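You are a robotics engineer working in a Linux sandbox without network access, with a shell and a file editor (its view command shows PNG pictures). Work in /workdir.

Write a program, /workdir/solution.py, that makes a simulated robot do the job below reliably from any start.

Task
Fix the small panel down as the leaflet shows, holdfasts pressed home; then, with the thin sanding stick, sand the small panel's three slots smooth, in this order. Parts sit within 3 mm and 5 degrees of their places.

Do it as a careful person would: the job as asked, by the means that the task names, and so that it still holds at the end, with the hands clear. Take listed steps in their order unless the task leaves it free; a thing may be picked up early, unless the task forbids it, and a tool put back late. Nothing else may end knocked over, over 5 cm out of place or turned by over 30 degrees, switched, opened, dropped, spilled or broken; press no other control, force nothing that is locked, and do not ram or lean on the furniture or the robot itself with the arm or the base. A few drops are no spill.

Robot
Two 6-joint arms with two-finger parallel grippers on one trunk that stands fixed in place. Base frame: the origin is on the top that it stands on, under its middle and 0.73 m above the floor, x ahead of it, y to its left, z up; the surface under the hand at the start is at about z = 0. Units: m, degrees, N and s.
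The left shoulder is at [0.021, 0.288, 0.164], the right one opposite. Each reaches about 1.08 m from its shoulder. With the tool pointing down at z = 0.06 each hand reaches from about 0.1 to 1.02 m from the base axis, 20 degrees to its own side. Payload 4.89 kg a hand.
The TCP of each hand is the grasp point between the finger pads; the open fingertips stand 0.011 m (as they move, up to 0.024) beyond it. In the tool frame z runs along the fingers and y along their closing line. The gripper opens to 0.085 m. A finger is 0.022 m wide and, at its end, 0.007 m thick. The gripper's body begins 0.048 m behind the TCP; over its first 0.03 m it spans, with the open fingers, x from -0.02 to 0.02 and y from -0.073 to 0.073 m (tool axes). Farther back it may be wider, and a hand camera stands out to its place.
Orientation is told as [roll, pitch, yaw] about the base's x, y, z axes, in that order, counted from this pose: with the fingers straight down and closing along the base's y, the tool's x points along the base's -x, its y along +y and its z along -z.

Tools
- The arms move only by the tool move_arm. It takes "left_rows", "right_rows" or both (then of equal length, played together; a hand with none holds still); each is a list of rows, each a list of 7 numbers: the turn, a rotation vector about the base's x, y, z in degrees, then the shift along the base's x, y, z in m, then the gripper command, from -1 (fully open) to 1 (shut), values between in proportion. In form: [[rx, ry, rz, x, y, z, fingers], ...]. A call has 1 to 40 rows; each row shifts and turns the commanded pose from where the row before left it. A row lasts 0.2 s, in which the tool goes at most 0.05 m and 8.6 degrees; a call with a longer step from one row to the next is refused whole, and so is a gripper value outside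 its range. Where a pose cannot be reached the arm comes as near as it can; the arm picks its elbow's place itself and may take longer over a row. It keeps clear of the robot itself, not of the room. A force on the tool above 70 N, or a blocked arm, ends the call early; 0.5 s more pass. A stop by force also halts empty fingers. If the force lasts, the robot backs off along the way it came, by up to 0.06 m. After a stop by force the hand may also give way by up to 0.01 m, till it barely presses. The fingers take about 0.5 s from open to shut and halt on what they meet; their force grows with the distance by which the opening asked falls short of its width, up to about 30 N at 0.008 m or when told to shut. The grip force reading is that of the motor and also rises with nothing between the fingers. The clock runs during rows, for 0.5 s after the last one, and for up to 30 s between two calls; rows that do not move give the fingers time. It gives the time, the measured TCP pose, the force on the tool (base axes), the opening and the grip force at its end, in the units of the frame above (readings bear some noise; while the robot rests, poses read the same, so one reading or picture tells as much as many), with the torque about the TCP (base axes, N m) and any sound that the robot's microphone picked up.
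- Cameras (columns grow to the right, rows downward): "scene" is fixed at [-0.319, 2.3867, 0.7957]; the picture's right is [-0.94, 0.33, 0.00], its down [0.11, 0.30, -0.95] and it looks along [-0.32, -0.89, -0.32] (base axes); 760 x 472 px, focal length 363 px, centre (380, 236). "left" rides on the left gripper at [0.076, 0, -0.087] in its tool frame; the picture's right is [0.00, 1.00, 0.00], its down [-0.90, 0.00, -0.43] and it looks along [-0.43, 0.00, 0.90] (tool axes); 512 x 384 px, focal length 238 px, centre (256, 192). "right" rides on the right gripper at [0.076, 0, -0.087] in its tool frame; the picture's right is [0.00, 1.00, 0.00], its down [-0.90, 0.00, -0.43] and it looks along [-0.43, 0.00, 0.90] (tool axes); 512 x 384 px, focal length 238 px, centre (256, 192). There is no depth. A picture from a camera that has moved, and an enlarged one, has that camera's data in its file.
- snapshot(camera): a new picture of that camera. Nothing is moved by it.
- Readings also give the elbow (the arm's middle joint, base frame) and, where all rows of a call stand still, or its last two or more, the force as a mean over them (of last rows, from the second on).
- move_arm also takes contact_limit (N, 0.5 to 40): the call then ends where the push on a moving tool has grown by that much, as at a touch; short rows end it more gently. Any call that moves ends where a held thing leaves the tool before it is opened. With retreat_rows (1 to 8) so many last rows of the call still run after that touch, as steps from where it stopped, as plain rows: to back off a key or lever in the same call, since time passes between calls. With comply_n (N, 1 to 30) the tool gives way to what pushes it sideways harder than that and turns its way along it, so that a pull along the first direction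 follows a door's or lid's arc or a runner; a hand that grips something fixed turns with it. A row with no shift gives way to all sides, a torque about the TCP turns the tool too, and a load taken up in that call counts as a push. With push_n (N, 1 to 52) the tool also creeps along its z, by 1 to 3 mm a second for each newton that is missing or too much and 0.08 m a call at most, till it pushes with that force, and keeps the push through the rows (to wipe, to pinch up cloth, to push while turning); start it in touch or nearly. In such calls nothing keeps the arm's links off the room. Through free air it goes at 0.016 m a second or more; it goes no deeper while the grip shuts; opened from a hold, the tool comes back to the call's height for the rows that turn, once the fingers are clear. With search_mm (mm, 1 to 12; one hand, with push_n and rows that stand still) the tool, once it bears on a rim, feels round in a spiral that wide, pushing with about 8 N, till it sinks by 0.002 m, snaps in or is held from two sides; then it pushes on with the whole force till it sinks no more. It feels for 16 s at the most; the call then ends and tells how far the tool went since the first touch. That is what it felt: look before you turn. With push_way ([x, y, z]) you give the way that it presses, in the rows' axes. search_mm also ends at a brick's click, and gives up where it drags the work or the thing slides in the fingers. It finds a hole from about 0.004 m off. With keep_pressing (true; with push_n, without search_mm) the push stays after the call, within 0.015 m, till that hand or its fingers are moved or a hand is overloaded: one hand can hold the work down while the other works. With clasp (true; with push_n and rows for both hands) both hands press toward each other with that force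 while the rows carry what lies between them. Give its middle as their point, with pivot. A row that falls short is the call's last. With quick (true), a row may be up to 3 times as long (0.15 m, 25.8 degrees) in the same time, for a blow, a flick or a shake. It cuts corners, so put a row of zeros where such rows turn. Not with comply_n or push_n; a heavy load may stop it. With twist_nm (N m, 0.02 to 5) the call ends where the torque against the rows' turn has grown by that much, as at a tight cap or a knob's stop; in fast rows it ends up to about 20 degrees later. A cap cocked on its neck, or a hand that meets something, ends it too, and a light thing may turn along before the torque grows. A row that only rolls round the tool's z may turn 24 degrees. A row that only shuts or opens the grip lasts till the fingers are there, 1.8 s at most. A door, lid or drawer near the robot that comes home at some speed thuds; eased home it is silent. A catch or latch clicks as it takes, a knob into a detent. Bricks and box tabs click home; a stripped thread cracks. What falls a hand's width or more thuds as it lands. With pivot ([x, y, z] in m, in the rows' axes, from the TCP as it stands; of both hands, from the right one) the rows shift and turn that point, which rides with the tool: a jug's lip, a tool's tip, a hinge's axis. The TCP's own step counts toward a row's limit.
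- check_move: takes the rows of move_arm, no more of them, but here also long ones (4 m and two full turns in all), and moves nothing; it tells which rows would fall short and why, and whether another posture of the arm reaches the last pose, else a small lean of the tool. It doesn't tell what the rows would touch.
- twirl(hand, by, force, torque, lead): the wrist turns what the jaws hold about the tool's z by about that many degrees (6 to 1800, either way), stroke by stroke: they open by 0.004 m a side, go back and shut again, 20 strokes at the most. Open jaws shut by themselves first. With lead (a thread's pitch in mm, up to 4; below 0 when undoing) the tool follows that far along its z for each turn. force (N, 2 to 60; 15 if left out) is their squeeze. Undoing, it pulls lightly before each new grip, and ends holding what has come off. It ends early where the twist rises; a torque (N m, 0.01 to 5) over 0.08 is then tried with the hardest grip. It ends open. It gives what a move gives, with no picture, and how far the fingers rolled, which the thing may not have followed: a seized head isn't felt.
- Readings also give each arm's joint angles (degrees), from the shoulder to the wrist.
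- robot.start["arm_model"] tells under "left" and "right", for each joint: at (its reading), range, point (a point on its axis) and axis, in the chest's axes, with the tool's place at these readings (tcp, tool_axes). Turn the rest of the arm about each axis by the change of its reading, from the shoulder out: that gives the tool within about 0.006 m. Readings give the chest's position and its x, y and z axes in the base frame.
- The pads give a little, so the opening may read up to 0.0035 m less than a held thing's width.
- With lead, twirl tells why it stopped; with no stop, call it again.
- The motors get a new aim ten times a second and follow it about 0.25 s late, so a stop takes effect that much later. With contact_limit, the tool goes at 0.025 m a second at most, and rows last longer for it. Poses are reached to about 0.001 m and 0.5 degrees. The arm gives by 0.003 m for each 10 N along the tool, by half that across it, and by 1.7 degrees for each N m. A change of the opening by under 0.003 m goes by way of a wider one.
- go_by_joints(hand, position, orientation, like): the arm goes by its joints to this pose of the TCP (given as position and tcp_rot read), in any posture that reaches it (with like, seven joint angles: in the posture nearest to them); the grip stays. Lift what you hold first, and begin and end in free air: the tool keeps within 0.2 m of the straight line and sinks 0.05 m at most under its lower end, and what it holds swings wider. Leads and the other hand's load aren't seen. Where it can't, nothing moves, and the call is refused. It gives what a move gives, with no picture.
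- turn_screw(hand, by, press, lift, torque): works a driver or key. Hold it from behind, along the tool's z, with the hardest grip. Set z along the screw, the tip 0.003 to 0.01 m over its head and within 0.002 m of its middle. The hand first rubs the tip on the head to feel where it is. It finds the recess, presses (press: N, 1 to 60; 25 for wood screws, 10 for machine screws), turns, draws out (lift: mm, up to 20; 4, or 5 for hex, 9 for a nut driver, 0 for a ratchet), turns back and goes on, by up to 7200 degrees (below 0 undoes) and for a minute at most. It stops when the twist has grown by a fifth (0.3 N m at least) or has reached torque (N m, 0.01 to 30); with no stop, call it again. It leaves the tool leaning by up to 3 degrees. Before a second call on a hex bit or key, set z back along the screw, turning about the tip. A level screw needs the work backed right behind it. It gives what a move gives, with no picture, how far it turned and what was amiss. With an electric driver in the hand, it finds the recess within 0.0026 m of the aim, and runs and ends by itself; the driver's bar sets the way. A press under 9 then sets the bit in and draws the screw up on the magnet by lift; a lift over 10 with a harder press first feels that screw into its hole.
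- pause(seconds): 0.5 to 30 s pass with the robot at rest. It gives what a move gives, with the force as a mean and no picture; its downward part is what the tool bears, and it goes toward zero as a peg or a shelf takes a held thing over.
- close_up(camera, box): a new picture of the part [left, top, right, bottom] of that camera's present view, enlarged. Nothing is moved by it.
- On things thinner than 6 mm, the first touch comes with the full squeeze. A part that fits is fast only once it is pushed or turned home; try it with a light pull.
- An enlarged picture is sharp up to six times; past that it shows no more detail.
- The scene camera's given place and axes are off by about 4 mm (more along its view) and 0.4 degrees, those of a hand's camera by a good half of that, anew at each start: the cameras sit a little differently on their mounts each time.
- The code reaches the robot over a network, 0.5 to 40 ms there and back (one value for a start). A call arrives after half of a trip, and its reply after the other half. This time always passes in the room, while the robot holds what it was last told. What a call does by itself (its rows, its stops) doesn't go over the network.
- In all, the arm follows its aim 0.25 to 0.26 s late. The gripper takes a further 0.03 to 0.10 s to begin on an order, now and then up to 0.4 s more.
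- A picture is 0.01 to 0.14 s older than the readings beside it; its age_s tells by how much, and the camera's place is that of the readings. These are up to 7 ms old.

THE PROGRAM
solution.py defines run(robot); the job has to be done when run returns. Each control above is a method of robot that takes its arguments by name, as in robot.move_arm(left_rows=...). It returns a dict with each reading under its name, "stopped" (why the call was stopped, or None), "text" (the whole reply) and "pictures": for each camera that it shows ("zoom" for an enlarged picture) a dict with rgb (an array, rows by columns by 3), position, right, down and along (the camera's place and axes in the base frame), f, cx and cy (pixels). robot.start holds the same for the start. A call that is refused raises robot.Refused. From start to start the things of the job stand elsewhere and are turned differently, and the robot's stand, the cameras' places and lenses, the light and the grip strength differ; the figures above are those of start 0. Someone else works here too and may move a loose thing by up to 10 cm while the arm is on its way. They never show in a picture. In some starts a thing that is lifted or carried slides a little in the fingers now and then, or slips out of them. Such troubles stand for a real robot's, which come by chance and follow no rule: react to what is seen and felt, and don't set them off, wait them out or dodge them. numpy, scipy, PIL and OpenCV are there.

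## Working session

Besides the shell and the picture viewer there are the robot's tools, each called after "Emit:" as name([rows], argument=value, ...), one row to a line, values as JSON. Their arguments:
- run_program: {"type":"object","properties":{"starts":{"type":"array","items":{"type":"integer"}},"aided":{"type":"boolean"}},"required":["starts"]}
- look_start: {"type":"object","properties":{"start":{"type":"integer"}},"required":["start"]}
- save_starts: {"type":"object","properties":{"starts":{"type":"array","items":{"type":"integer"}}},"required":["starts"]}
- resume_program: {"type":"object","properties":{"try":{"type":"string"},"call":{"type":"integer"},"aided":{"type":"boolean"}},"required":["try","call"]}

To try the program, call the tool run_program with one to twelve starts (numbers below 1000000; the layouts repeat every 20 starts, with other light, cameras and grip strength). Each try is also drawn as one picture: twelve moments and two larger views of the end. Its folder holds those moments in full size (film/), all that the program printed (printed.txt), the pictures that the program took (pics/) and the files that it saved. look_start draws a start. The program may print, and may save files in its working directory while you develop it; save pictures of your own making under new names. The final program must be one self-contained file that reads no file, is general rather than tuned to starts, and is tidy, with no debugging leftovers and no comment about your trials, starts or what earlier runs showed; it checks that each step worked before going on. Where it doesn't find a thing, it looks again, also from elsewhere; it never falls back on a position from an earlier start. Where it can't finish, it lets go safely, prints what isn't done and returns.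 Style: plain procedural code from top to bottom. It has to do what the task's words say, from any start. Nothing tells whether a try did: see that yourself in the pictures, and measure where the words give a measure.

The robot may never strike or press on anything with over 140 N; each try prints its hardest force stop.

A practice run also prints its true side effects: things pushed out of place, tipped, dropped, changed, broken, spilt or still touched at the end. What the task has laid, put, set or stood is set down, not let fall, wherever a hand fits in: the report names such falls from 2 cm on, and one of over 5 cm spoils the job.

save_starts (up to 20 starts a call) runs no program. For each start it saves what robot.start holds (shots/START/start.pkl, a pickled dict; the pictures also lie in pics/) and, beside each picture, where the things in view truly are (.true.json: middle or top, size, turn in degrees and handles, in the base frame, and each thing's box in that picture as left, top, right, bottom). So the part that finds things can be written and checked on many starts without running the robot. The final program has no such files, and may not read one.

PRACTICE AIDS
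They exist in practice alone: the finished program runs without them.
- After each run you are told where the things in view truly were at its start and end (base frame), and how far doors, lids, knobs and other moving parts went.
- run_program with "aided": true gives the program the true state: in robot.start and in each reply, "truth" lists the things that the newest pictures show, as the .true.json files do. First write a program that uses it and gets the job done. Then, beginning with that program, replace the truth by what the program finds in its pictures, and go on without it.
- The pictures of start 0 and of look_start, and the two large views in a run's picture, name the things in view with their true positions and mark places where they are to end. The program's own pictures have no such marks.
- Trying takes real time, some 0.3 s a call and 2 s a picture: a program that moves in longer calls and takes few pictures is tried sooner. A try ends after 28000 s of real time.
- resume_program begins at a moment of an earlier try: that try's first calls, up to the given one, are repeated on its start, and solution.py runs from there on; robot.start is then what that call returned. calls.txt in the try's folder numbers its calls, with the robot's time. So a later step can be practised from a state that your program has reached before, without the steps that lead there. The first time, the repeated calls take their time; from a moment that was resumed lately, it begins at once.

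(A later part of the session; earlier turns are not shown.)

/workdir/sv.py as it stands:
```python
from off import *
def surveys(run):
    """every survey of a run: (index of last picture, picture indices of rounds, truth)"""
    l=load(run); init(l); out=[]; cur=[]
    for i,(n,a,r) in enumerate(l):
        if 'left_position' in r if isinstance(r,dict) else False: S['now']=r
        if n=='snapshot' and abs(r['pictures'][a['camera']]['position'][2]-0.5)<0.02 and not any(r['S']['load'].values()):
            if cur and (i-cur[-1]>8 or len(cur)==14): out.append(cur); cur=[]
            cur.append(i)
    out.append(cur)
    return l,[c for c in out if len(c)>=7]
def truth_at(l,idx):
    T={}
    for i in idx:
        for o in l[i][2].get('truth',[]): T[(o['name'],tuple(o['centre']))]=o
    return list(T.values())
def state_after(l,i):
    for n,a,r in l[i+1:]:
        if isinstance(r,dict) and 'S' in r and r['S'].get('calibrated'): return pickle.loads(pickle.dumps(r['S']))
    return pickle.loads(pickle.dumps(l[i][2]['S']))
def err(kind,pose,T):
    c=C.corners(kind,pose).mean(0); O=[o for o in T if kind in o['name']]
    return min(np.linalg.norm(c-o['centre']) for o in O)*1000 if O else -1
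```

```bash
cd /workdir; cat src/5_handling.py
```

```text
# ---------------------------------------------------------------- choosing a grip

HOVER = 0.09
LIFT = {"block": 0.026, "panel": 0.026, "holdfast": 0.035, "stick": 0.055}
WIDTH = {"block": 0.056, "panel": 0.044, "holdfast": 0.013, "stick": 0.015}
# Holdfasts and the stick are used hanging from the fingers, held by the head.
HEAD_GRASP = {"holdfast": shift(-0.004, 0, 0.12) @ DOWN, "stick": shift(z=0.158) @ DOWN}
HEAD_OPENING = 0.036
# By a block's top face: its width for the fingers, and the tilt at which it is set down so as to tip nearer to upright.
BLOCK_WIDTH = {0: 0.056, 90: 0.05, 180: 0.056, 270: 0.064}
TURNING_UP = {0: 0, 90: -35, 180: 125, 270: 35}


def can_pass(kind, grasp):
    """Whether a hand with this grasp leaves the other room to take the thing by its head."""
    hands = [gripper_balls(0.03), gripper_balls(HEAD_OPENING)]
    for balls, pose in zip(hands, (grasp, HEAD_GRASP[kind])):
        balls[:, :3] = apply(pose, balls[:, :3])
    return min(gap(a[a[:, 3] > 0.01], b) for a, b in (hands, hands[::-1])) > 0.006 and gap(*hands) > 0.002


def fits_round(kind, grasp, opening):
    """Whether the open gripper gets to a grasp without touching the thing itself."""
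    balls = gripper_balls(opening)
    return all((depth_outside(kind, apply(grasp @ shift(z=z), balls[:, :3])) - balls[:, 3]).min() > 0.002
               for z in (0.004, -0.006, -0.016, -0.03))


def side_grasps(kind, pose, hand, corner):
    """Ways to hold a thin thing across its length, with the fingertips just past its axis.
    As a last resort the fingertips, less open than it is wide, only press on it from above."""
    across = unit(np.cross(pose[2, :3], [0, 0, 1]))
    level = np.eye(4)
    level[:3, :3] = np.column_stack([[0, 0, 1], across, np.cross([0, 0, 1], across)])
    offsets = (0, -0.006, 0.005, -0.014, -0.03, -0.045, -0.06) + ((0.015,) if kind == "holdfast" else (-0.09, 0.03, 0.055, 0.08))
    for off, spare, lean in itertools.product(offsets, (0.021, 0.011, -0.004), (0, 10, -10, 25, -25, 50, -50)):
        tip = shift(z=BALANCE[kind] + off) @ level @ turn(x=lean) @ shift(z=corner + (0.009 if spare < 0 else -0.003))
        awkward = min(abs(off) * 200, 5.5) + (spare < 0.02) + 11 * (spare < 0) + np.sqrt(abs(lean)) * 0.8
        if spare > 0 or abs(lean) < 30:
            yield tip @ hand @ shift(z=-fingertip(WIDTH[kind])), WIDTH[kind] + spare, awkward


def grasps(name):
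    """Ways to hold a thing: tool pose in its frame, opening beforehand, and how awkward each is."""
    kind, pose = kind_of(name), S["things"][name]
    for flip, tilt in itertools.product((0, 180), (0, 15, -15, 30, -30, 45, -45, 58, -58)):
        hand = turn(z=flip) @ turn(y=tilt) @ DOWN
        corner = 0.011 * np.sin(np.radians(abs(tilt)))
        if kind == "block":
            face = top_face(pose)
            top = shift(z=BLOCK_WIDTH[face] / 2) @ turn(x=face) @ shift(z=0.025) if face % 180 else shift(z=0.025) @ turn(x=face) @ shift(z=0.022)
            for x, spare in itertools.product((0, 0.02, -0.02) + (0.04, -0.04) * (face != 270), (0.018, 0.008)):
                yield top @ shift(x) @ hand, BLOCK_WIDTH[face] + spare, abs(tilt) / 30 + abs(x) * 30 + (spare < 0.01)
        if kind == "panel" and abs(tilt) <= 30:
            for y in (-0.033, 0.033):
                yield shift(0, y, 0.003 + corner) @ hand @ shift(z=-fingertip(WIDTH[kind])), 0.054, abs(tilt) / 15
        if kind in HEAD_GRASP and upright(pose, 60) and abs(tilt) <= 15 and (kind == "stick" or flip == 0):
            yield HEAD_GRASP[kind] @ inverse(DOWN) @ hand, HEAD_OPENING, abs(tilt) / 5
        if kind in HEAD_GRASP and not upright(pose, 10):
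            for grasp, opening, awkward in side_grasps(kind, pose, hand, corner):
                yield grasp, opening, awkward + abs(tilt) / 15


def from_the_side(kind, grasp):
    return kind in HEAD_GRASP and abs(grasp[2, 2]) < 0.9


def off_balance(kind, grasp):
    """Whether a grasp is only good for sliding a holdfast, since it would swing down if lifted."""
    return kind == "holdfast" and from_the_side(kind, grasp) and apply(grasp, (0, 0, 0.024))[2] < BALANCE[kind] - 0.024


def hover_over(pose):
    return pose @ shift(z=-HOVER)


def room_to_work(hand, name, pose, grasp, opening):
    """The room that an arm has to grip a thing of this pose, to get there and to lift it, with the other arm parked."""
    other = np.vstack(arm_balls(OTHER[hand], parking(OTHER[hand]), OPEN)[:2])
    room, there = np.inf, pose @ grasp
    for tool, load in ((there, None), (there @ shift(z=-HOVER / 3), None), (hover_over(there), None),
                       (shift(z=LIFT[kind_of(name)]) @ there, (name, inverse(grasp)))):
        if room > 0:
            room = min(room, clearance(hand, tool, opening, S["things"] if load else [name], load, other))
    return room


def best_grasp(names, targets=(None,)):
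    """The roomiest way to take one of the things so that the hand can also bring it to one of the targets:
    its score, and name, hand, grasp, opening and target (None if there is no way)."""
    best, best_score = None, -1.0
    options = [(awkward, name, grasp, opening) for name in names for grasp, opening, awkward in grasps(name)]
    for awkward, name, grasp, opening in sorted(options, key=lambda option: option[0]):
        if 0.02 - 0.004 * awkward < best_score:
            break
        kind, pose = kind_of(name), S["things"][name] @ grasp
        if from_the_side(kind, grasp):
            if pose[2, 2] > 0.1 or opening > WIDTH[kind] and not fits_round(kind, grasp, opening):
                continue
            awkward += 2 * (not can_pass(kind, grasp))
        awkward += 3 * sum(np.less(apart(pose, failed), (0.015, 12)).all() for failed in S["failed grips"])
        for hand in HANDS if 0.02 - 0.004 * awkward > best_score else ():
            room_here = room_to_work(hand, name, S["things"][name], grasp, opening)
            for target in () if room_here < 0.003 else (None,) if from_the_side(kind, grasp) else targets:
                room = room_here if target is None else min(room_here, room_to_work(hand, name, target, grasp, opening))
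                reach = np.linalg.norm(pose[:3, 3] - S["shoulder"][hand])
                strain = abs(wrist_roll(hand, pose)) / 1e5 + reach / 400 + max(reach - 0.68, 0) / 16
                score = min(room, 0.02) - 0.004 * awkward - strain
                if room > 0.003 and score > best_score:
                    best, best_score = (name, hand, grasp, opening, target), score
    log("grasp", best and (best[0], best[1], (S["things"][best[0]] @ best[2])[:3, 2], best[2][:3, 3], best[3]), round(best_score, 4))
    return best_score, best


# ---------------------------------------------------------------- taking and setting down

IN_HAND = (0.5, 6, 0.5, 0.008, 0.0005, 0.005)
BY_THE_SIDE = (5, 6, 0.7, 0.008, 0.0007, 0.004)
BY_THE_HEAD = (0.7, 6, 5, 0.005, 0.0005, 0.005)


def picture_of(hand, name):
    return look(hand, corners(name, S["things"][name], 0.02))


def check_place(name, pictures):
    """Measures a thing anew near where it was seen before."""
    known = S["things"][name]
    pose, share = refit(name, known, pictures)
    log("check", name, round(share, 2), difference(known, pose))
    if share < 0.8 * SOUGHT[kind_of(name)][1]:
        raise Trouble(f"the {kind_of(name)} is not where it was")
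    S["things"][name] = pose
    return pose


def has_slipped(hand):
    return grip_width(hand) < 0.65 * WIDTH[kind_of(S["load"][hand][0])]


def check_grip(hand):
    if has_slipped(hand):
        raise Trouble(f"the {kind_of(S['load'][hand][0])} has slipped out of the fingers")


def guarded(hand, goal, limit=6.0, step=0.005):
    """Goes straight towards the goal until something is touched. Tells how much of the way is left."""
    play(hand, line(tool_pose(hand), goal, step), rest=2, contact_limit=limit)
    return apart(tool_pose(hand), goal)[0]


def straight(hand, goal):
    stopped = play(hand, line(tool_pose(hand), goal, 0.012), rest=2)["stopped"]
    if stopped:
        raise Trouble(f"the {hand} hand was stopped: {stopped}")


def hold(hand, name, pose):
    """Notes that a hand holds a thing of this pose. The pads set a thin thing's axis midway between them,
    and the stick's flat sides along them."""
    held = inverse(tool_pose(hand)) @ pose
    if kind_of(name) in HEAD_GRASP:
        along = unit(held[:3, 2] * [1, 0, 1])
        sides = [s * way for s in (-1, 1) for way in (np.array([0, 1, 0]), np.cross([0, 1, 0], along))]
        across = max(sides, key=held[:3, 0].dot) if name == "stick" else unit(np.cross(held[:3, 1], along))
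        held[:3] = np.column_stack([across, np.cross(along, across), along, held[:3, 3] * [1, 0, 1]])
    S["load"][hand] = name, held
    S["things"].pop(name, None)
    S["fast"].discard(name)


def squeeze(hand, name, pose):
    """Shuts the fingers on a thing that has this pose, and checks that they hold it."""
    width = BLOCK_WIDTH[top_face(pose)] if kind_of(name) == "block" else WIDTH[kind_of(name)]
    if not -0.005 < set_opening(hand, 0.0) - width < 0.0045:
        raise Trouble(f"the fingers did not get hold of the {kind_of(name)}")
    hold(hand, name, pose)


def measure_load(hand, give=IN_HAND):
    """Measures how a thing sits in the fingers: with the hand's own camera, a thin one with both cameras."""
    check_grip(hand)
    name, pose = S["load"][hand][0], load_pose(hand)
    pictures, pivot = [look(hand)], tool_pose(hand) @ shift(z=0.015)
    if kind_of(name) in HEAD_GRASP:
        pictures.append(look(OTHER[hand], corners(name, pose, 0.015)))
    fitted, share = fit(name, pose, pictures, give, pivot=pivot)
    for swing in (10, -10, 20, -20) if share < 0.65 else ():
        other = fit(name, pivot @ turn(y=swing) @ inverse(pivot) @ pose, pictures, give, pivot=pivot)
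        fitted, share = other if other[1] > share + 0.1 else (fitted, share)
    log("in hand", name, round(share, 2), difference(pose, fitted))
    if share < 0.35:
        raise Trouble(f"the {kind_of(name)} does not sit in the fingers as it should")
    hold(hand, name, fitted)


def grip(name, hand, grasp, opening):
    """Goes over a thing, measures it from close by and grips it. Tells whether there was still room for that."""
    kind = kind_of(name)
    park(OTHER[hand])
    S["opening"][hand] = OPEN
    hover = hover_over(S["things"][name] @ grasp)
    pictures = []
    if kind in HEAD_GRASP:
        lookout = max((shift(z=0.05) @ hover @ shift(y=side) for side in (-0.06, 0.06)), key=lambda pose: clearance(hand, pose, OPEN))
        travel(hand, lookout)
        pictures.append(picture_of(hand, name))
    travel(hand, hover)
    goal = check_place(name, pictures + [picture_of(hand, name)]) @ grasp
    if room_to_work(hand, name, S["things"][name], grasp, opening) < 0:
        return False
    set_opening(hand, opening)
    settle(hand, hover_over(goal))
    deeper = 0.0065 * from_the_side(kind, grasp)  # a thin thing is gripped as deep as the fingers can go
    if guarded(hand, goal @ shift(z=deeper), 4.0) > max(deeper + 0.001, 0.0035):
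        raise Trouble(f"the fingers touched something on their way to the {kind}")
    settle(hand, tool_pose(hand) @ shift(z=-0.0012) if S["now"]["stopped"] else goal @ shift(z=deeper))
    share = fit(name, S["things"][name], [look(hand)], (1, 1, 3, 0.004, 0.004, 0.001), 0.004)[1]
    log("before closing", round(share, 2))
    if share < 0.35:
        raise Trouble(f"the {kind} is not between the fingers")
    (squeeze if opening > WIDTH[kind] else hold)(hand, name, S["things"][name])
    S["stick taken"] |= kind == "stick"
    return True


def within_bounds(x, y):
    """Whether a place is on the bench and in easy reach."""
    return 0.19 < x < 0.6 and abs(y - S["things"]["board"][1, 3]) < 0.52 and np.hypot(x - 0.06, abs(y) - 0.42) > 0.29


def first_free(hand, ways):
    """The first of these ways, each a list of tool poses, that leaves hand and load no less room than they have."""
    start, other = shift(z=0.0015) @ tool_pose(hand), robot_balls(OTHER[hand])

    def room(tool):
        return clearance(hand, tool, grip_width(hand), load=S["load"][hand], other=other)

    least = min(room(start) - 0.002, 0.006)
    for stops in ways:
        if all(room(tool) > least for a, b in zip([start] + stops, stops) for tool in line(a, b, 0.006)):
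            log("way", difference(start, stops[0]))
            return stops
    release(hand, grip_width(hand) + 0.01)
    raise Trouble("there is no way out for the gripped thing")


def slide_clear(hand, pressing):
    """Slides a thing, gripped or only pressed on, to where there is more room round its middle, and lets go."""
    (name, held), start = S["load"][hand], shift(z=0.0015) @ tool_pose(hand)
    options = []
    for distance, bearing, angle in itertools.product((0.02, 0.04, 0.07, 0.1, 0.14), np.arange(12) * np.pi / 6, (0,) if pressing else (0, -25, 25)):
        goal = shift(*start[:3, 3] + [distance * np.cos(bearing), distance * np.sin(bearing), 0]) @ turn(z=angle) @ shift(*-start[:3, 3]) @ start
        middle = apply(goal @ held, (0, 0, BALANCE[kind_of(name)]))
        if within_bounds(*middle[:2]):
            headroom = room_around(chain(middle, middle + [0, 0, 0.25], np.linspace(0, 0.06, 6), 6), ())
            options.append((min(headroom, 0.05) - distance / 6 - abs(angle) / 5000, [goal]))
    goal = first_free(hand, [way for _, way in sorted(options, key=lambda option: -option[0])])[0]
    if pressing:
        play(hand, [tool_pose(hand)] * 5 + line(tool_pose(hand), shift(z=-0.0015) @ goal, 0.005), push_n=5, push_way=[0, 0, -1])
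    else:
        guarded(hand, goal, 5.0)
        guarded(hand, shift(z=-tool_pose(hand)[2, 3]) @ tool_pose(hand), 4.0, 0.003)
    release(hand, grip_width(hand) + 0.012 * (not pressing))


def draw_out(hand):
    """Draws a thin thing out from under or between others, as far as is needed to lift it."""
    start, along = shift(z=0.0015) @ tool_pose(hand), load_pose(hand)[:3, 2]
    ways = [along, -along] + [np.array([np.cos(bearing), np.sin(bearing), 0.04]) for bearing in np.arange(12) * np.pi / 6]
    outs = [start] + [shift(*distance * way) @ start for distance in (0.02, 0.045, 0.075, 0.11) for way in ways]
    out = first_free(hand, [[out, shift(z=0.09) @ out] for out in outs])[0]
    if out is not start:
        guarded(hand, out, 8.0)


def take(names, targets=(None,)):
    """Lifts one of these things, in a grip that serves for one of the targets. Gives hand, opening and target."""
    for _ in range(4):
        choice = best_grasp(names, targets)[1]
        if not choice:
            break
        name, hand, grasp, opening, target = choice
        kind = kind_of(name)
        S["failed grips"].append(S["things"][name] @ grasp)  # until it has worked
        if not grip(name, hand, grasp, opening):
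            continue
        if opening < WIDTH[kind] or off_balance(kind, grasp):
            slide_clear(hand, opening < WIDTH[kind])
            continue
        if kind in HEAD_GRASP:
            draw_out(hand)
        straight(hand, shift(z=LIFT[kind]) @ tool_pose(hand))
        check_grip(hand)
        S["failed grips"].pop()
        if kind not in HEAD_GRASP:
            measure_load(hand)
        return hand, opening, target
    raise Trouble(f"there is no way to grip the {kind_of(names[0])}")


def release(hand, opening):
    """Opens the fingers and draws the hand back along them."""
    if S["load"][hand]:
        S["things"][S["load"][hand][0]] = load_pose(hand)
    S["load"][hand] = None
    set_opening(hand, opening)
    straight(hand, hover_over(tool_pose(hand)))


def carry(hand, pose):
    travel(hand, pose @ inverse(S["load"][hand][1]))


def line_up(hand, pose):
    stopped = settle(hand, pose @ inverse(S["load"][hand][1]))["stopped"]
    if stopped:
        raise Trouble(f"the {hand} hand was stopped: {stopped}")


def height_over(hand, target):
    return load_pose(hand)[2, 3] - target[2, 3]


def lower(hand, target, height, limit=10.0):
    """Lets the load down onto its seat from some height above. Tells how far above it the load stays."""
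    line_up(hand, shift(z=height) @ target)
    guarded(hand, shift(z=-height - 0.009) @ tool_pose(hand), limit)
    check_grip(hand)
    log("lowered", difference(target, load_pose(hand)))
    return height_over(hand, target)


def let_into_hole(hand, target, height):
    """Lets a hanging load down into its hole from some height above its seat, and tells whether it went in.
    If its tip meets the rim, the hand feels for the hole at places further and further round about."""
    if lower(hand, target, height, 4.0) < 0.01:
        return True
    rim = height_over(hand, target)
    for k in range(1, 32):
        straight(hand, shift(z=rim + 0.004 - height_over(hand, target)) @ tool_pose(hand))
        radius, angle = 0.0006 * np.sqrt(k), GOLDEN_ANGLE * k
        line_up(hand, shift(radius * np.cos(angle), radius * np.sin(angle), rim + 0.003) @ target)
        guarded(hand, shift(z=-0.008) @ tool_pose(hand), 4.0, 0.001)
        check_grip(hand)
        log("probed", k, difference(target, load_pose(hand))[1])
        if height_over(hand, target) < rim - 0.003:
            guarded(hand, shift(z=-height_over(hand, target) - 0.009) @ tool_pose(hand), 8.0, 0.003)
            log("lowered", difference(target, load_pose(hand)))
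            break
    return height_over(hand, target) < 0.01


def free_spot(hand):
    """The nearest pose at which the hand can lay its load on bare bench, with room all round. None if there is none."""
    name, held = S["load"][hand]
    kind, pose = kind_of(name), load_pose(hand)
    if kind == "panel":
        rests = [np.eye(4)]
    elif kind == "block":
        rests = [turn(x=TURNING_UP[top_face(DOWN @ held)])]
    elif by_the_head(hand):
        rests = [turn(y=70) @ turn(z=angle) for angle in (0, 180)]
    else:
        rests = [turn(x=90) @ turn(z=angle) for angle in range(0, 360, 180 if kind == "holdfast" else 90)]
        rests = [min(rests, key=lambda rest: (rest @ inverse(held))[2, 2])]
    opening = grip_width(hand) + 0.016
    points = np.vstack([SKIN[kind], apply(inverse(held) @ shift(z=0.006), gripper_balls(opening)[:, :3])])
    rests = [shift(z=-apply(rest, points)[:, 2].min()) @ rest for rest in rests]
    options, middle = [], SKIN[kind].mean(0)
    for x, y, angle, rest in itertools.product(np.arange(0.2, 0.51, 0.04), np.arange(-0.48, 0.49, 0.04), range(0, 360, 30), rests):
        spot = shift(x, y) @ turn(z=angle) @ rest
        if within_bounds(*apply(spot, middle)[:2]):
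            options.append((apart(pose, spot) @ np.array([1, 0.001]), spot))
    options.sort(key=lambda option: option[0])
    for wanted in (0.06, 0.035, 0.015):
        for _, spot in options:
            points = apply(spot, SKIN[kind][::5]) * [1, 1, 0] + [0, 0, 0.01]
            if (room_around(balls_at(points), ()) > wanted
                    and room_to_work(hand, name, shift(z=0.008) @ spot, inverse(held), opening) > wanted / 4):
                return spot
    return None


def lay_down(hand):
    """Sets the load down on bare bench, if possible where it is in reach of the hands later too, and lets go of it."""
    spot = as_if(S["things"] | parts_to_be(), free_spot, hand)
    spot = free_spot(hand) if spot is None else spot
    if spot is None:
        raise Trouble(f"there is no room to lay the {kind_of(S['load'][hand][0])} down")
    S["laid down"].add(S["load"][hand][0])
    log("lay down", spot[:3, 3])
    park(OTHER[hand])
    carry(hand, shift(z=0.06) @ spot)
    guarded(hand, shift(z=-0.07) @ tool_pose(hand))
    check_grip(hand)
    release(hand, grip_width(hand) + 0.016)


# ---------------------------------------------------------------- from hand to hand

def by_the_head(hand):
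    return S["load"][hand][1][2, 2] < -0.9


def meeting_place(giver):
    """A pose for the load at which the other hand can take it by its head: near, low and over bare bench."""
    kind, grasp, taker = kind_of(S["load"][giver][0]), inverse(S["load"][giver][1]), OTHER[giver]
    options = []
    for x, y, z, lean, spin in itertools.product((0.28, 0.35, 0.42), np.arange(-0.3, 0.31, 0.1), (0.15, 0.2, 0.26),
                                                 (0, 25, 50), range(0, 360, 30)):
        pose = shift(x, y, z) @ turn(x=-lean * SIDE[taker]) @ turn(z=spin) @ shift(z=-BALANCE[kind])
        giving = pose @ grasp
        if giving[1, 2] * SIDE[giver] < -0.3 and giving[2, 2] < 0.05:
            rolls = wrist_roll(giver, giving), wrist_roll(taker, pose @ HEAD_GRASP[kind]), wrist_roll(giver, tool_pose(giver))
            bare = min(room_around(np.array([[x, y, 0.02, 0]]), ()), 0.07)
            effort = (abs(rolls[0] - rolls[2]) + abs(rolls[1])) / 3000 + abs(giving[0, 2]) / 20 + abs(lean - 25) / 1000
            options.append((z + effort + apart(giving, tool_pose(giver))[0] / 10 - 2 * bare, pose))
    for _, pose in sorted(options, key=lambda option: option[0]):
        ways = {giver: (pose @ grasp, WIDTH[kind]), taker: (pose @ HEAD_GRASP[kind], HEAD_OPENING)}
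        balls = {hand: np.vstack(arm_balls(hand, *ways[hand])[:2]) for hand in HANDS}
        if all(clearance(hand, hover_over(ways[hand][0]), OPEN, other=balls[OTHER[hand]]) > 0.02
               and clearance(hand, *ways[hand], other=balls[OTHER[hand]][len(gripper_balls(OPEN)):]) > 0.015
               and clearance(hand, *ways[hand], load=S["load"][hand], other=MAST) > 0.03 for hand in HANDS):
            log("meeting", pose[:3, 3], pose[:3, 2], pose[:3, 0])
            return pose
    raise Trouble(f"there is no place to pass the {kind} from hand to hand")


def hand_over(giver):
    """Passes the load to the other hand, which takes it by its head. Gives that hand."""
    taker, name = OTHER[giver], S["load"][giver][0]
    kind = kind_of(name)
    carry(giver, meeting_place(giver))
    travel(taker, hover_over(load_pose(giver) @ HEAD_GRASP[kind]))
    measure_load(giver, BY_THE_SIDE)
    goal = load_pose(giver) @ HEAD_GRASP[kind]
    set_opening(taker, HEAD_OPENING)
    settle(taker, hover_over(goal))
    if guarded(taker, goal, 4.0) > 0.004:
        straight(taker, hover_over(goal))
        raise Trouble(f"the fingers touched something on their way to the {kind}'s head")
    settle(taker, goal)
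    squeeze(taker, name, load_pose(giver))
    S["load"][giver] = None
    release(giver, 0.05)
    set_opening(giver, OPEN)
    measure_load(taker, BY_THE_HEAD)
    park(giver)
    return taker


def take_by_the_head(names, targets=(None,)):
    """Takes up one of these holdfasts, or the stick, so that it hangs from the fingers. Gives the hand."""
    for _ in range(3):
        hand = take(names, targets)[0]
        name, held = S["load"][hand]
        if by_the_head(hand):
            return hand
        if can_pass(kind_of(name), inverse(held)):
            return hand_over(hand)
        lay_down(hand)
    raise Trouble(f"the {kind_of(names[0])} cannot be passed from hand to hand")


def watch_load(hand):
    """Brings the other hand's camera to the side of a hanging load."""
    watch(OTHER[hand], S["load"][hand][0], apply(load_pose(hand), [[0, 0, 0], [0, 0, 0.08]]), side_views(OTHER[hand]))
```

```bash
cd /workdir; cat src/6_job.py; cat dev/keep.py dev/rec.py dev/drop.py
```

```text
# ---------------------------------------------------------------- fixing the panel down

def move_aside(names):
    """Puts one of these things on a roomy part of the bench."""
    lay_down(take(names)[0])


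def turn_up(names):
    """Turns one of these toppled blocks by a quarter, and looks how it has come to lie."""
    move_aside(names)
    survey()


def in_the_way(name, kind):
    """Whether a thing lies where a part of this kind has to come down."""
    points = apply(S["things"][name], SKIN[kind_of(name)])
    return over_board(name) and any(depth_outside(kind, apply(inverse(seat), points) * [1, 1, 0]).min() < 0.012
                                    for seat in free_seats(kind))


def hemmed_in(name, least):
    """Whether a holdfast that can be gripped now will be much harder to grip once the panel lies on its blocks."""
    staying = {other: pose for other, pose in S["things"].items() if other in (name, "stick") or kind_of(other) not in WIDTH}
    later = as_if(staying | parts_to_be(), best_grasp, [name])[0]
    return name not in S["laid down"] and later < 0.004 and best_grasp([name])[0] > max(later + 0.004, least)


def set_part(kind):
    """Puts a block on its pins, or the panel on the blocks."""
    names = [name for name in loose(kind) if over_board(name)] or loose(kind)
    if sum(over_board(name) for name in names) > 1 or not best_grasp(names, free_seats(kind))[1]:
        return move_aside(names)
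    hand, opening, target = take(names, free_seats(kind))
    name = S["load"][hand][0]
    carry(hand, shift(z=0.045) @ target)
    for _ in range(3):
        measure_load(hand)
        if lower(hand, target, 0.028) < 0.017:
            play(hand, [tool_pose(hand)], rest=6, push_n=15, push_way=[0, 0, -1])
        log("pushed", difference(target, load_pose(hand)))
        if height_over(hand, target) < 0.005:
            break
        straight(hand, shift(z=0.04 - height_over(hand, target)) @ tool_pose(hand))
    else:
        raise Trouble(f"the {kind} does not go down onto its seat")
    release(hand, opening)
    S["things"][name] = target
    set_opening(hand, OPEN)
    check_place(name, [picture_of(hand, name)])
    if not in_place(name):
        raise Trouble(f"the {kind} does not sit in its place")


def stand_in_hole(hand, target):
    """Lets a holdfast that hangs over its hole down till its pad lies on the panel, and lets go."""
    name = S["load"][hand][0]
    for _ in range(3):
        straight(hand, shift(z=0.035 - height_over(hand, target)) @ tool_pose(hand))
        measure_load(hand, BY_THE_HEAD)
        line_up(hand, shift(z=0.03) @ target)
        measure_load(hand, BY_THE_HEAD)
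        if let_into_hole(hand, target, 0.028):
            release(hand, HEAD_OPENING)
            S["things"][name] = target
            return
    raise Trouble("the holdfast does not go into its hole")


def press_home(hand, pose):
    """Presses on a holdfast's head with the shut fingertips."""
    top = shift(*apply(pose, (0, 0, SHANK_LENGTH + fingertip(0)))) @ turn(z=heading(pose)) @ DOWN
    set_opening(hand, 0.0)
    settle(hand, shift(z=0.012) @ top)
    if abs(guarded(hand, shift(z=-0.008) @ top, 4.0) - 0.008) > 0.005:
        raise Trouble("the fingertips did not meet the holdfast's head")
    play(hand, [tool_pose(hand)], rest=9, push_n=30)
    straight(hand, shift(z=0.015) @ tool_pose(hand))


def holds_fast(hand, name):
    """Tries a holdfast with a light pull. If it comes up, it stays in the hand."""
    pose = S["things"][name]
    set_opening(hand, HEAD_OPENING)
    if guarded(hand, pose @ HEAD_GRASP["holdfast"]) > 0.004:
        raise Trouble("the fingers touched something on their way to the holdfast's head")
    squeeze(hand, name, pose)
    if guarded(hand, shift(z=0.007) @ tool_pose(hand), 6.0) < 0.004:
        return False
    release(hand, HEAD_OPENING)
    S["things"][name] = pose
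    return True


def fasten(name, hand=None):
    """Presses home a holdfast that stands in its hole. One that stands askew is first set right."""
    seat = min(seats("holdfast"), key=lambda pose: apart(pose, S["things"][name])[0])
    if not hand:
        hand = max(HANDS, key=lambda either: SIDE[either] * (inverse(work_frame()) @ seat)[1, 3])
        park(OTHER[hand])
        travel(hand, hover_over(seat @ HEAD_GRASP["holdfast"]))
        watch(OTHER[hand], name, apply(seat, [[0, 0, 0.03], [0, 0, 0.11]]), side_views(OTHER[hand]))
    for _ in range(3):
        pose = check_place(name, [picture_of(either, name) for either in HANDS])
        square = in_place(name) and apart(pose, seat)[1] < 2.5
        if square:
            press_home(hand, pose)
        if holds_fast(hand, name):
            break
        stand_in_hole(hand, seat)
    else:
        raise Trouble("the holdfast does not hold fast")
    if not square:
        press_home(hand, pose)
        release(hand, HEAD_OPENING)
    check_place(name, [picture_of(either, name) for either in HANDS])
    log("seated", difference(seat, S["things"][name]))
    if not in_place(name):
        raise Trouble("the holdfast does not sit in its place")
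    S["fast"].add(name)


def set_holdfast():
    """Takes a holdfast up, stands it in its hole with the pad on the panel, and presses it home."""
    hand = take_by_the_head([name for name in loose("holdfast") if over_board(name)] or loose("holdfast"))
    name = S["load"][hand][0]
    target = max(free_seats("holdfast"), key=lambda pose: SIDE[hand] * pose[1, 3])
    carry(hand, shift(z=0.085) @ target)
    straight(hand, shift(z=-0.05) @ tool_pose(hand))
    watch_load(hand)
    stand_in_hole(hand, target)
    fasten(name, hand)


# ---------------------------------------------------------------- sanding

RUB = 4.0  # push on a wall, N
STROKE = (-0.041, -0.007)  # lowest and highest place of the stick's tip, from the panel's underside
WANDER = 0.036  # how far the stick goes towards each end of a slot
MOST_INSPECTIONS = 3


def panel_frame():
    """The panel's pose, turned so that its axes run like the board's."""
    pose = S["things"]["panel"]
    return pose if pose[:3, 0] @ work_frame()[:3, 0] > 0 else pose @ turn(z=180)


def rub_wall(hand, slot, side):
    """Rubs a wall with strokes along the stick, wandering from end to end and dwelling at the ends."""
    panel = panel_frame()
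    push = {"push_n": RUB, "push_way": [*map(float, side * panel[:3, 1])]}
    for passes, way in enumerate((1, -1, 1)):
        here = apply(inverse(panel) @ load_pose(hand), (0, 0, 0.04)) - (0, 0, 0.04)
        across = here[1] if passes else slot + side * (SLOT_HALF_WIDTH - PAPER_RADIUS)
        heights = np.resize([STROKE[0], np.mean(STROKE), STROKE[1], np.mean(STROKE)], 40)
        places = [(-way * WANDER * np.cos(angle), across, z) for angle, z in zip(np.linspace(0, np.pi, 40), heights)]
        poses = [shift(*panel[:3, :3] @ (place - here)) @ tool_pose(hand) for place in places]
        if not passes:
            straight(hand, poses[0])
            play(hand, [tool_pose(hand)], rest=5, **push)
            poses = [shift(*difference(poses[0], tool_pose(hand))[1]) @ pose for pose in poses]
        stopped = play(hand, poses, **push)["stopped"]
        check_grip(hand)
        beyond = side * (apply(inverse(panel) @ load_pose(hand), (0, 0, 0.04))[1] - slot)
        log("rubbed", slot, side, round(beyond, 4), S["now"][hand + "_wrist_torque"])
        if stopped or not 0 < beyond < 0.014:
            raise Trouble(f"the stick did not run along the wall: {stopped or 'it was not felt where it should be'}")


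def put_stick_back(hand):
    """Stands the stick in its hole in the tool stand."""
    park(OTHER[hand])
    homes = [stick_home(S["things"]["stand"]) @ turn(z=angle) for angle in (0, 180, 90, 270)]
    rooms = [min(room_to_work(hand, "stick", home, inverse(S["load"][hand][1]), HEAD_OPENING), 0.02) for home in homes]
    spin = inverse(homes[0]) @ homes[np.argmax(rooms)]
    carry(hand, shift(z=0.075) @ homes[0] @ spin)
    watch_load(hand)
    for _ in range(3):
        home = stick_home(check_place("stand", [picture_of(either, "stand") for either in HANDS])) @ spin
        measure_load(hand, BY_THE_HEAD)
        line_up(hand, shift(z=0.048) @ home)
        measure_load(hand, BY_THE_HEAD)
        if let_into_hole(hand, home, 0.048):
            break
        straight(hand, shift(z=0.075 - height_over(hand, home)) @ tool_pose(hand))
    else:
        raise Trouble("the stick does not go into its stand")
    release(hand, HEAD_OPENING)
    S["things"]["stick"] = home
    check_place("stick", [picture_of(either, "stick") for either in HANDS])


def stick_at_home():
    stick, stand = (S["things"].get(name) for name in ("stick", "stand"))
    return stick is not None and stand is not None and apart(stick, stick_home(stand))[0] < 0.006 and upright(stick, 6)


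def sand():
    """Takes the stick, sands the walls that are rough, and puts the stick back."""
    ways = [panel_frame() @ shift(z=PANEL_HEIGHT + 0.018) @ turn(z=angle) for angle in (0, 180)]
    hand = take_by_the_head(["stick"], ways)
    grasp = inverse(S["load"][hand][1])
    way = max(ways, key=lambda pose: min(room_to_work(hand, "stick", pose, grasp, 0.015), 0.03) - abs(wrist_roll(hand, pose @ grasp)) / 1e5)
    watching = False
    for slot in sorted({slot for slot, _ in S["rough"]}, key=lambda slot: SIDE[hand] * slot):
        above = shift(*(slot * panel_frame()[:3, 1])) @ way
        inside = shift(z=STROKE[0] - PANEL_HEIGHT - 0.018) @ above
        if watching:
            straight(hand, above @ inverse(S["load"][hand][1]))
        else:
            carry(hand, above)
            watch_load(hand)
            watching = True
        measure_load(hand, BY_THE_HEAD)
        line_up(hand, above)
        if guarded(hand, inside @ inverse(S["load"][hand][1]), 4.0) > 0.004:
            raise Trouble("the stick did not go into the slot")
        for side in (-1, 1):
            if (slot, side) in S["rough"]:
                rub_wall(hand, slot, side)
                S["rough"].remove((slot, side))
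        straight(hand, inside @ inverse(S["load"][hand][1]))
        straight(hand, above @ inverse(S["load"][hand][1]))
    put_stick_back(hand)


def fibres(picture, slot, side):
    """The share of a wall that raised fibres cover. They show as small light specks."""
    xs, zs = np.meshgrid(np.arange(-0.045, 0.045, 0.00025), np.arange(0, PANEL_HEIGHT, 0.00025))
    wall = apply(panel_frame(), np.dstack([xs, np.full_like(xs, slot + side * SLOT_HALF_WIDTH), zs]))
    brightness = cv2.GaussianBlur(sample(picture["log"], project(picture, wall)).mean(2), (0, 0), 1)
    specks = cv2.morphologyEx(brightness, cv2.MORPH_TOPHAT, np.ones((11, 11))) > 0.15
    return specks[(abs(xs) < 0.04) & (abs(zs - PANEL_HEIGHT / 2) < 0.0065)].mean()


def inspect():
    """Looks at all six walls from close by and notes those that are still rough."""
    rough = []
    for hand in HANDS:
        side = -SIDE[hand]
        park(OTHER[hand])
        walls = {slot: apply(panel_frame(), box((-0.05, 0.05), (slot + side * SLOT_HALF_WIDTH,), (0, PANEL_HEIGHT))) for slot in SLOTS}
        watch(hand, "panel", apply(panel_frame(), [[0, slot, PANEL_HEIGHT + 0.003] for slot in SLOTS]),
              [(distance, 90 * SIDE[hand] + yaw, 35) for distance in (0.3, 0.36, 0.44) for yaw in (0, -15, 15)])
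        check_place("panel", [picture_of(hand, "panel")])
        shares = {slot: fibres(look(hand, walls[slot]), slot, side) for slot in SLOTS}
        log("fibres", side, shares)
        rough += [(slot, side) for slot in SLOTS if shares[slot] > 0.002]
    S["rough"], S["inspected"] = rough, not rough
    S["inspections"] += 1


# ---------------------------------------------------------------- the job

MOST_TROUBLES, MOST_REPEATS = 30, 7  # the job is given up after so many troubles, or so many alike in a row


def next_step():
    """The step that is due, given where things are: function and arguments. None when the job is done."""
    fallen = [name for name in named("block") if top_face(S["things"][name])]
    if fallen:
        return turn_up, fallen
    for kind in ("block", "panel"):
        if loose(kind):
            others = [name for other in WIDTH if other != kind for name in (loose if other == "block" else named)(other)]
            first = ([name for name in others if in_the_way(name, kind)]
                     or [name for name in loose("holdfast") if hemmed_in(name, 0.004 if kind == "block" else -1)])
            return (move_aside, first) if first else (set_part, kind)
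    for name in named("holdfast"):
        if in_place(name) and name not in S["fast"]:
            return fasten, name
    if loose("holdfast"):
        return (set_holdfast,)
    if S["inspections"] == MOST_INSPECTIONS:
        return None
    if S["rough"] or not stick_at_home():
        return (sand,)
    return None if S["inspected"] else (inspect,)


def free_hands():
    """Takes both hands up and away from what they are near, and sets down what they hold."""
    for hand in HANDS:
        if S["load"][hand] and has_slipped(hand):
            S["load"][hand] = None
        if not S["load"][hand]:
            if tool_pose(hand)[2, 3] < 0.26:
                set_opening(hand, min(max(grip_width(hand) + 0.01, 0.025), OPEN))
                guarded(hand, hover_over(tool_pose(hand)), 15.0)
            set_opening(hand, OPEN)
    for hand in HANDS:
        if S["load"][hand]:
            if clearance(hand, tool_pose(hand), grip_width(hand), load=S["load"][hand], other=MAST) < 0.01:
                guarded(hand, shift(z=0.07) @ tool_pose(hand), 15.0)
            lay_down(hand)


def work():
    """Does step after step until the job is done."""
    for _ in range(25):
        step = next_step()
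        log("STEP", step and (step[0].__name__, step[1:]))
        if not step:
            return
        step[0](*step[1:])
    raise Trouble("the steps do not lead to the end")


def give_up():
    """Leaves both hands empty and clear, as far as they can get."""
    for hand in HANDS:
        with suppress(Trouble):
            free_hands()
        with suppress(Trouble):
            if S["load"][hand]:
                guarded(hand, shift(z=-0.4) @ tool_pose(hand))
                release(hand, grip_width(hand) + 0.016)
            park(hand)


def not_done():
    """The parts of the job that are not done, in words."""
    parts = {"putting the blocks on their pins": sum(map(in_place, named("block"))) == 2,
             "laying the panel on the blocks": any(map(in_place, named("panel"))),
             "pressing both holdfasts home": len(S["fast"]) == 2,
             "sanding the slots smooth": S["inspected"],
             "putting the stick back": not S["stick taken"] or stick_at_home()}
    return [words for words, done in parts.items() if not done]


def run(robot):
    begin(robot)
    troubles = []
    while len(troubles) < MOST_TROUBLES and troubles[-MOST_REPEATS:] != (troubles[-1:] or [""]) * MOST_REPEATS:
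        try:
            free_hands()
            survey()
            work()
            for hand in HANDS:
                park(hand)
            break
        except Trouble as why:
            print(f"Trying again, because {why}.")
            troubles.append(str(why))
            log("TROUBLE", why)
    else:
        give_up()
    if not_done():
        print("Not done: " + ", ".join(not_done()) + ".")
    else:
        print("The panel is fixed down, its slots are smooth and the stick is back in its stand.")

import pickle
def keep(tag):
    pickle.dump({k: v for k, v in S.items() if k not in ('robot', 'now')}, open(tag + '.pkl', 'wb')); log('KEPT', tag)


import pickle as _pk, time as _time, traceback as _tb
class _Rec:
    def __init__(s, robot):
        s.r = robot; s.start = robot.start; s.Refused = robot.Refused; s.f = open('log.pkl', 'wb'); s.n = 0
        s.put('start', {}, robot.start)
    def put(s, name, a, r):
        r = dict(r) if isinstance(r, dict) else r
        if isinstance(r, dict) and r.get('pictures'):
            r['pictures'] = {k: dict(v, rgb=cv2.imencode('.png', v['rgb'])[1]) for k, v in r['pictures'].items()}
        if name in ('snapshot', 'close_up') and isinstance(r, dict): r['S'] = {k: v for k, v in S.items() if k not in ('robot', 'now')}
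        _pk.dump((name, a, r), s.f); s.f.flush()
    def __getattr__(s, name):
        def f(**a):
            s.n += 1
            try: r = getattr(s.r, name)(**a)
            except s.r.Refused as e:
                s.put(name, a, 'REFUSED ' + str(e)); raise
            s.put(name, a, r); return r
        return f
_logf = []
def log(*a):
    if not _logf: _logf.append(open('dev.txt', 'w'))
    np.set_printoptions(precision=4, suppress=True, linewidth=200)
    print('[%s]' % getattr(S.get('robot'), 'n', ''), *a, file=_logf[0], flush=True)
_run = run
def run(robot):
    try: _run(_Rec(robot))
    except Exception:
        log(_tb.format_exc()); print('CRASH', _tb.format_exc()[-300:])


_play = play
_drop = {}
def play(hand, poses, rest=0, **options):
    """practice only: lets go of a carried thing now and then, to exercise the recovery"""
    if not _drop:
        _drop.update(rng=np.random.default_rng(int(abs(S["robot"].start["left_position"][0]) * 1e4 + S["robot"].start["pictures"]["left"]["rgb"].sum()) % 100000), left=5, per={})
    load = S["load"][hand]
    if load and not options and len(poses) >= 6 and _drop["left"] and not S["load"][OTHER[hand]]:
        kind = kind_of(load[0])
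        if _drop["per"].get(kind, 0) < 2 and _drop["rng"].random() < {"block": 0.45, "panel": 0.55, "holdfast": 0.14, "stick": 0.14}[kind]:
            _drop["left"] -= 1; _drop["per"][kind] = _drop["per"].get(kind, 0) + 1
            cut = int(_drop["rng"].integers(2, len(poses)))
            _play(hand, poses[:cut])
            log("DROP", load[0], load_pose(hand)[:3, 3])
            S["opening"][hand] = WIDTH[kind] + 0.012
            _play(hand, [tool_pose(hand)], rest=3)
            if tool_pose(hand)[2, 3] < 0.2:
                _play(hand, line(tool_pose(hand), shift(z=0.07) @ tool_pose(hand)))
            S["opening"][hand] = 0.0
            _play(hand, [tool_pose(hand)], rest=3)
            return {"stopped": "DROPPED"}
    return _play(hand, poses, rest, **options)
```

```bash
cd /workdir; cat t35.py t36.py t22.py; cat fake.py
```

```text
import os; os.environ['OMP_NUM_THREADS']='1'
from sv import *
import sys
D=[]; C.log=lambda *a:D.append(a)
for a in sys.argv[1:]:
    run,*which=a.split(':'); l,sv=surveys('runs/'+run); idx=sv[0]
    st=state_after(l,idx[-1]); S.update(st); P=list(prepared(l[:idx[-1]+1],set(idx[:7])).values()); T=truth_at(l,idx)
    S['load']={h:None for h in C.HANDS}; S['stick taken']=False
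    S['things']={n:p for n,p in S['things'].items() if C.kind_of(n) in('board','leaflet')}; t=time.time(); out=''
    for kind in C.LOOSE_KINDS:
        D.clear(); ok=C.find(kind,P,0.08); O=[o['centre'] for o in T if kind in o['name']]
        G=[(d[2],min(np.linalg.norm(d[4]-c) for c in O)) for d in D if d[0]=='  guess' and not d[3]]
        out+=' |'+kind[:3]+('' if ok else ' MISSING')+' e'+','.join('%d'%err(kind,S['things'][n],T) for n in C.named(kind))+' q'+','.join('%d'%(q*100) for q,e in G if e<0.01)[:5]+' f%d'%(100*max([q for q,e in G if e>0.01] or [0]))
    print(run,out,'%.0fs'%(time.time()-t),flush=True)
import os; os.environ['OMP_NUM_THREADS']='1'
from sv import *
import sys
C.log=lambda *a:None
for run in sys.argv[1:]:
    l,sv=surveys('runs/'+run); idx=sv[0]
    S.update(state_after(l,idx[-1])); P=list(prepared(l[:idx[-1]+1],set(idx[:7])).values()); T=truth_at(l,idx)
    S['load']={h:None for h in C.HANDS}; S['stick taken']=False
    print(run,[(o['centre'],o['yaw'],o['tilt']) for o in T if 'holdf' in o['name']],[(n,p[:3,3].round(3)) for n,p in S['things'].items() if 'holdf' in n])
    S['things']={n:p for n,p in S['things'].items() if C.kind_of(n) not in('holdfast','stick')}
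    for g in C.search_space('holdfast',P,*C.STREAKS['holdfast'][0]):
        p,sh=C.refit('holdfast',g,P); print('  guess err %d -> %d share %.2f taken %d sup %d'%(err('holdfast',g,T),err('holdfast',p,T),sh,C.taken('holdfast',p,0.004),C.supported('holdfast',p,0.01)),C.corners('holdfast',p).mean(0))
# t22.py run:kind:k[,k..][:n] find one kind from scratch in a survey, others as known
import os; os.environ['OMP_NUM_THREADS']='1'
from sv import *
import sys
D=[]; C.log=lambda *a:D.append(a)
for a in sys.argv[1:]:
    run,kind,ks,*n=a.split(':'); l,sv=surveys('runs/'+run)
    for k in map(int,ks.split(',')):
        idx=sv[k]; S.update(pickle.loads(pickle.dumps(l[idx[0]][2]['S'])) if k else state_after(l,idx[-1])); P=list(prepared(l[:idx[-1]+1],set(idx[:int(n[0]) if n else 7])).values()); T=truth_at(l,idx)
        S['load']={h:None for h in C.HANDS}; S['stick taken']=l[idx[0]][2]['S']['stick taken']
        for m in C.named(kind):
            if m not in S['fast']: del S['things'][m]
        D.clear(); t=time.time(); C.find(kind,P)
        print(run,k,idx[0],'true',[(o['tilt'],o['centre'][2]) for o in T if kind in o['name']],'found',[('%d'%err(kind,S['things'][m],T),round(np.degrees(np.arccos(S['things'][m][2,2]))),C.top_face(S['things'][m])) for m in C.named(kind) if m not in S['fast']],
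              ' '.join('%d%s@%d'%(d[2]*100,'T'*int(d[3]),min(np.linalg.norm(d[4]-o['centre']) for o in T if kind in o['name'])*1000) for d in sorted(D,key=lambda d:-d[2])[:6]),'%.0fs'%(time.time()-t),flush=True)
import os; os.environ['OMP_NUM_THREADS']='1'
from off import *
import sys, traceback
from scipy.spatial.transform import Rotation as R
start=load('runs/005_start0')[0][2]
class Fake:
    Refused=type('Refused',(Exception,),{})
    def __init__(s):
        s.start=start; s.now={k:v for k,v in start.items() if k.startswith(('left','right'))}; s.now.update(stopped=None,text=''); s.rows=0
    def check_move(s,**a): return ''
    def move_arm(s,**a):
        n=dict(s.now); n['stopped']=None
        for h in C.HANDS:
            for r in a.get(h+'_rows',[]):
                s.rows+=1
                assert np.linalg.norm(r[:3])<=8.6 and np.linalg.norm(r[3:6])<=0.05,r
                n[h+'_position']=np.add(n[h+'_position'],r[3:6])
                n[h+'_tcp_rot']=(R.from_rotvec(r[:3],degrees=True)*R.from_euler('xyz',n[h+'_tcp_rot'],degrees=True)).as_euler('xyz',degrees=True)
                n[h+'_grip_width']=max(0.0425*(1-r[6]),s.hold.get(h,0) if r[6]>0.99 else 0)
        s.now=n; return n
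    hold={}
C.look=lambda *a:None
C.fit=lambda name,pose,*a,**k:(pose,0.9)
C.survey=lambda:resettle()
def resettle():
    for n in C.named('block'):
        p=S['things'][n]
        if C.top_face(p) or not C.upright(p,20):
            f=C.top_face(p); m=C.apply(p,(0,0,.025)); z={0:.025,90:.028,180:.039,270:.028}[f]; notes.append('face%d'%f)
            S['things'][n]=C.shift(m[0],m[1],z)@C.turn(z=C.heading(p))@C.turn(x=-f)@C.shift(z=-.025)
            assert C.top_face(S['things'][n])==f
    for h in C.HANDS: C.park(h)
C.fibres=lambda *a:0
sq=C.squeeze
def squeeze(h,n,p): Fake.hold[h]=C.BLOCK_WIDTH[C.top_face(p)] if 'block' in n else C.WIDTH[C.kind_of(n)]; sq(h,n,p)
C.squeeze=squeeze
C.press_home=lambda *a:None
def press(hand,name):
    notes.append('P%.0f'%(1000*C.clearance(hand,S['things'][name]@C.HEAD_GRASP['holdfast'],0.036,[name]))); return True
C.holds_fast=press
g=C.guarded
def lower(hand,target,height,limit=0): C.line_up(hand,target); return 0
C.lower=lower
def guarded(hand,goal,limit=0,step=0):
    if S['load'][hand]:
        z=C.apply(goal@S['load'][hand][1],C.SKIN[C.kind_of(S['load'][hand][0])])[:,2].min()
        if z<0: goal=C.shift(z=-z)@goal
    else:
        b=C.gripper_balls(C.grip_width(hand)); z=(C.apply(goal,b[:,:3])[:,2]-b[:,3]).min()
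        if z<0: r=g(hand,C.shift(z=-z)@goal); S['now']['stopped']='touch'; return r-z
    return g(hand,goal)
C.guarded=guarded
V='-v' in sys.argv
def log(*a):
    if V and a[0].strip(): print(*a)
    if a[0]=='STEP' and a[1]: notes.append('|'+a[1][0].replace('set_','')[:4])
    if a[0]=='grasp' and sys._getframe(2).f_code.co_name!='take': return
    if a[0]=='grasp' and a[1]: notes.append('%s%d/%.0f'%(a[1][1][0],np.degrees(np.arccos(min(1,-a[1][2][2]))),a[2]*1000))
    if a[0]=='grasp' and not a[1]: notes.append('NONE')
    if a[0]=='travel' and a[4]<0.03: notes.append('m%d'%(a[4]*1000))
    if a[0]=='travel' and S['load'][a[1]] and a[8]>0.315: notes.append('^%d'%(a[8]*100))
    if a[0] in('slide','lay down'): notes.append(a[0].upper())
    if a[0]=='meeting': notes.append('M%d'%(a[1][2]*100))
    if a[0]=='watch' and abs(a[2][1])!=90: notes.append('w%d'%a[2][1])
C.log=log
for s in [int(a) for a in sys.argv[1:] if a[0]!='-']:
    notes=[]; t=time.time(); r=Fake(); C.begin(r)
    S['things']=pickle.load(open(f'v/things{s}.pkl','rb'))[0]; S['things']['stick']=C.stick_home(S['things']['stand'])
    if '-t' in sys.argv:
        p=S['things']['block']; f=[90,180,270][s%3]; S['things']['block']=p@C.shift(z={90:.028,180:.039,270:.028}[f])@C.turn(x=-f)@C.shift(z=-.025); notes.append('T%d'%f)
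    try:
        for h in C.HANDS: C.park(h)
        C.work(); notes.append('OK')
    except C.Trouble as e: notes.append('TROUBLE '+str(e)+' in '+' '.join(f.name for f in traceback.extract_tb(e.__traceback__)[2:]))
    print(s,' '.join(notes),'%.0fs'%(time.time()-t),flush=True)
```

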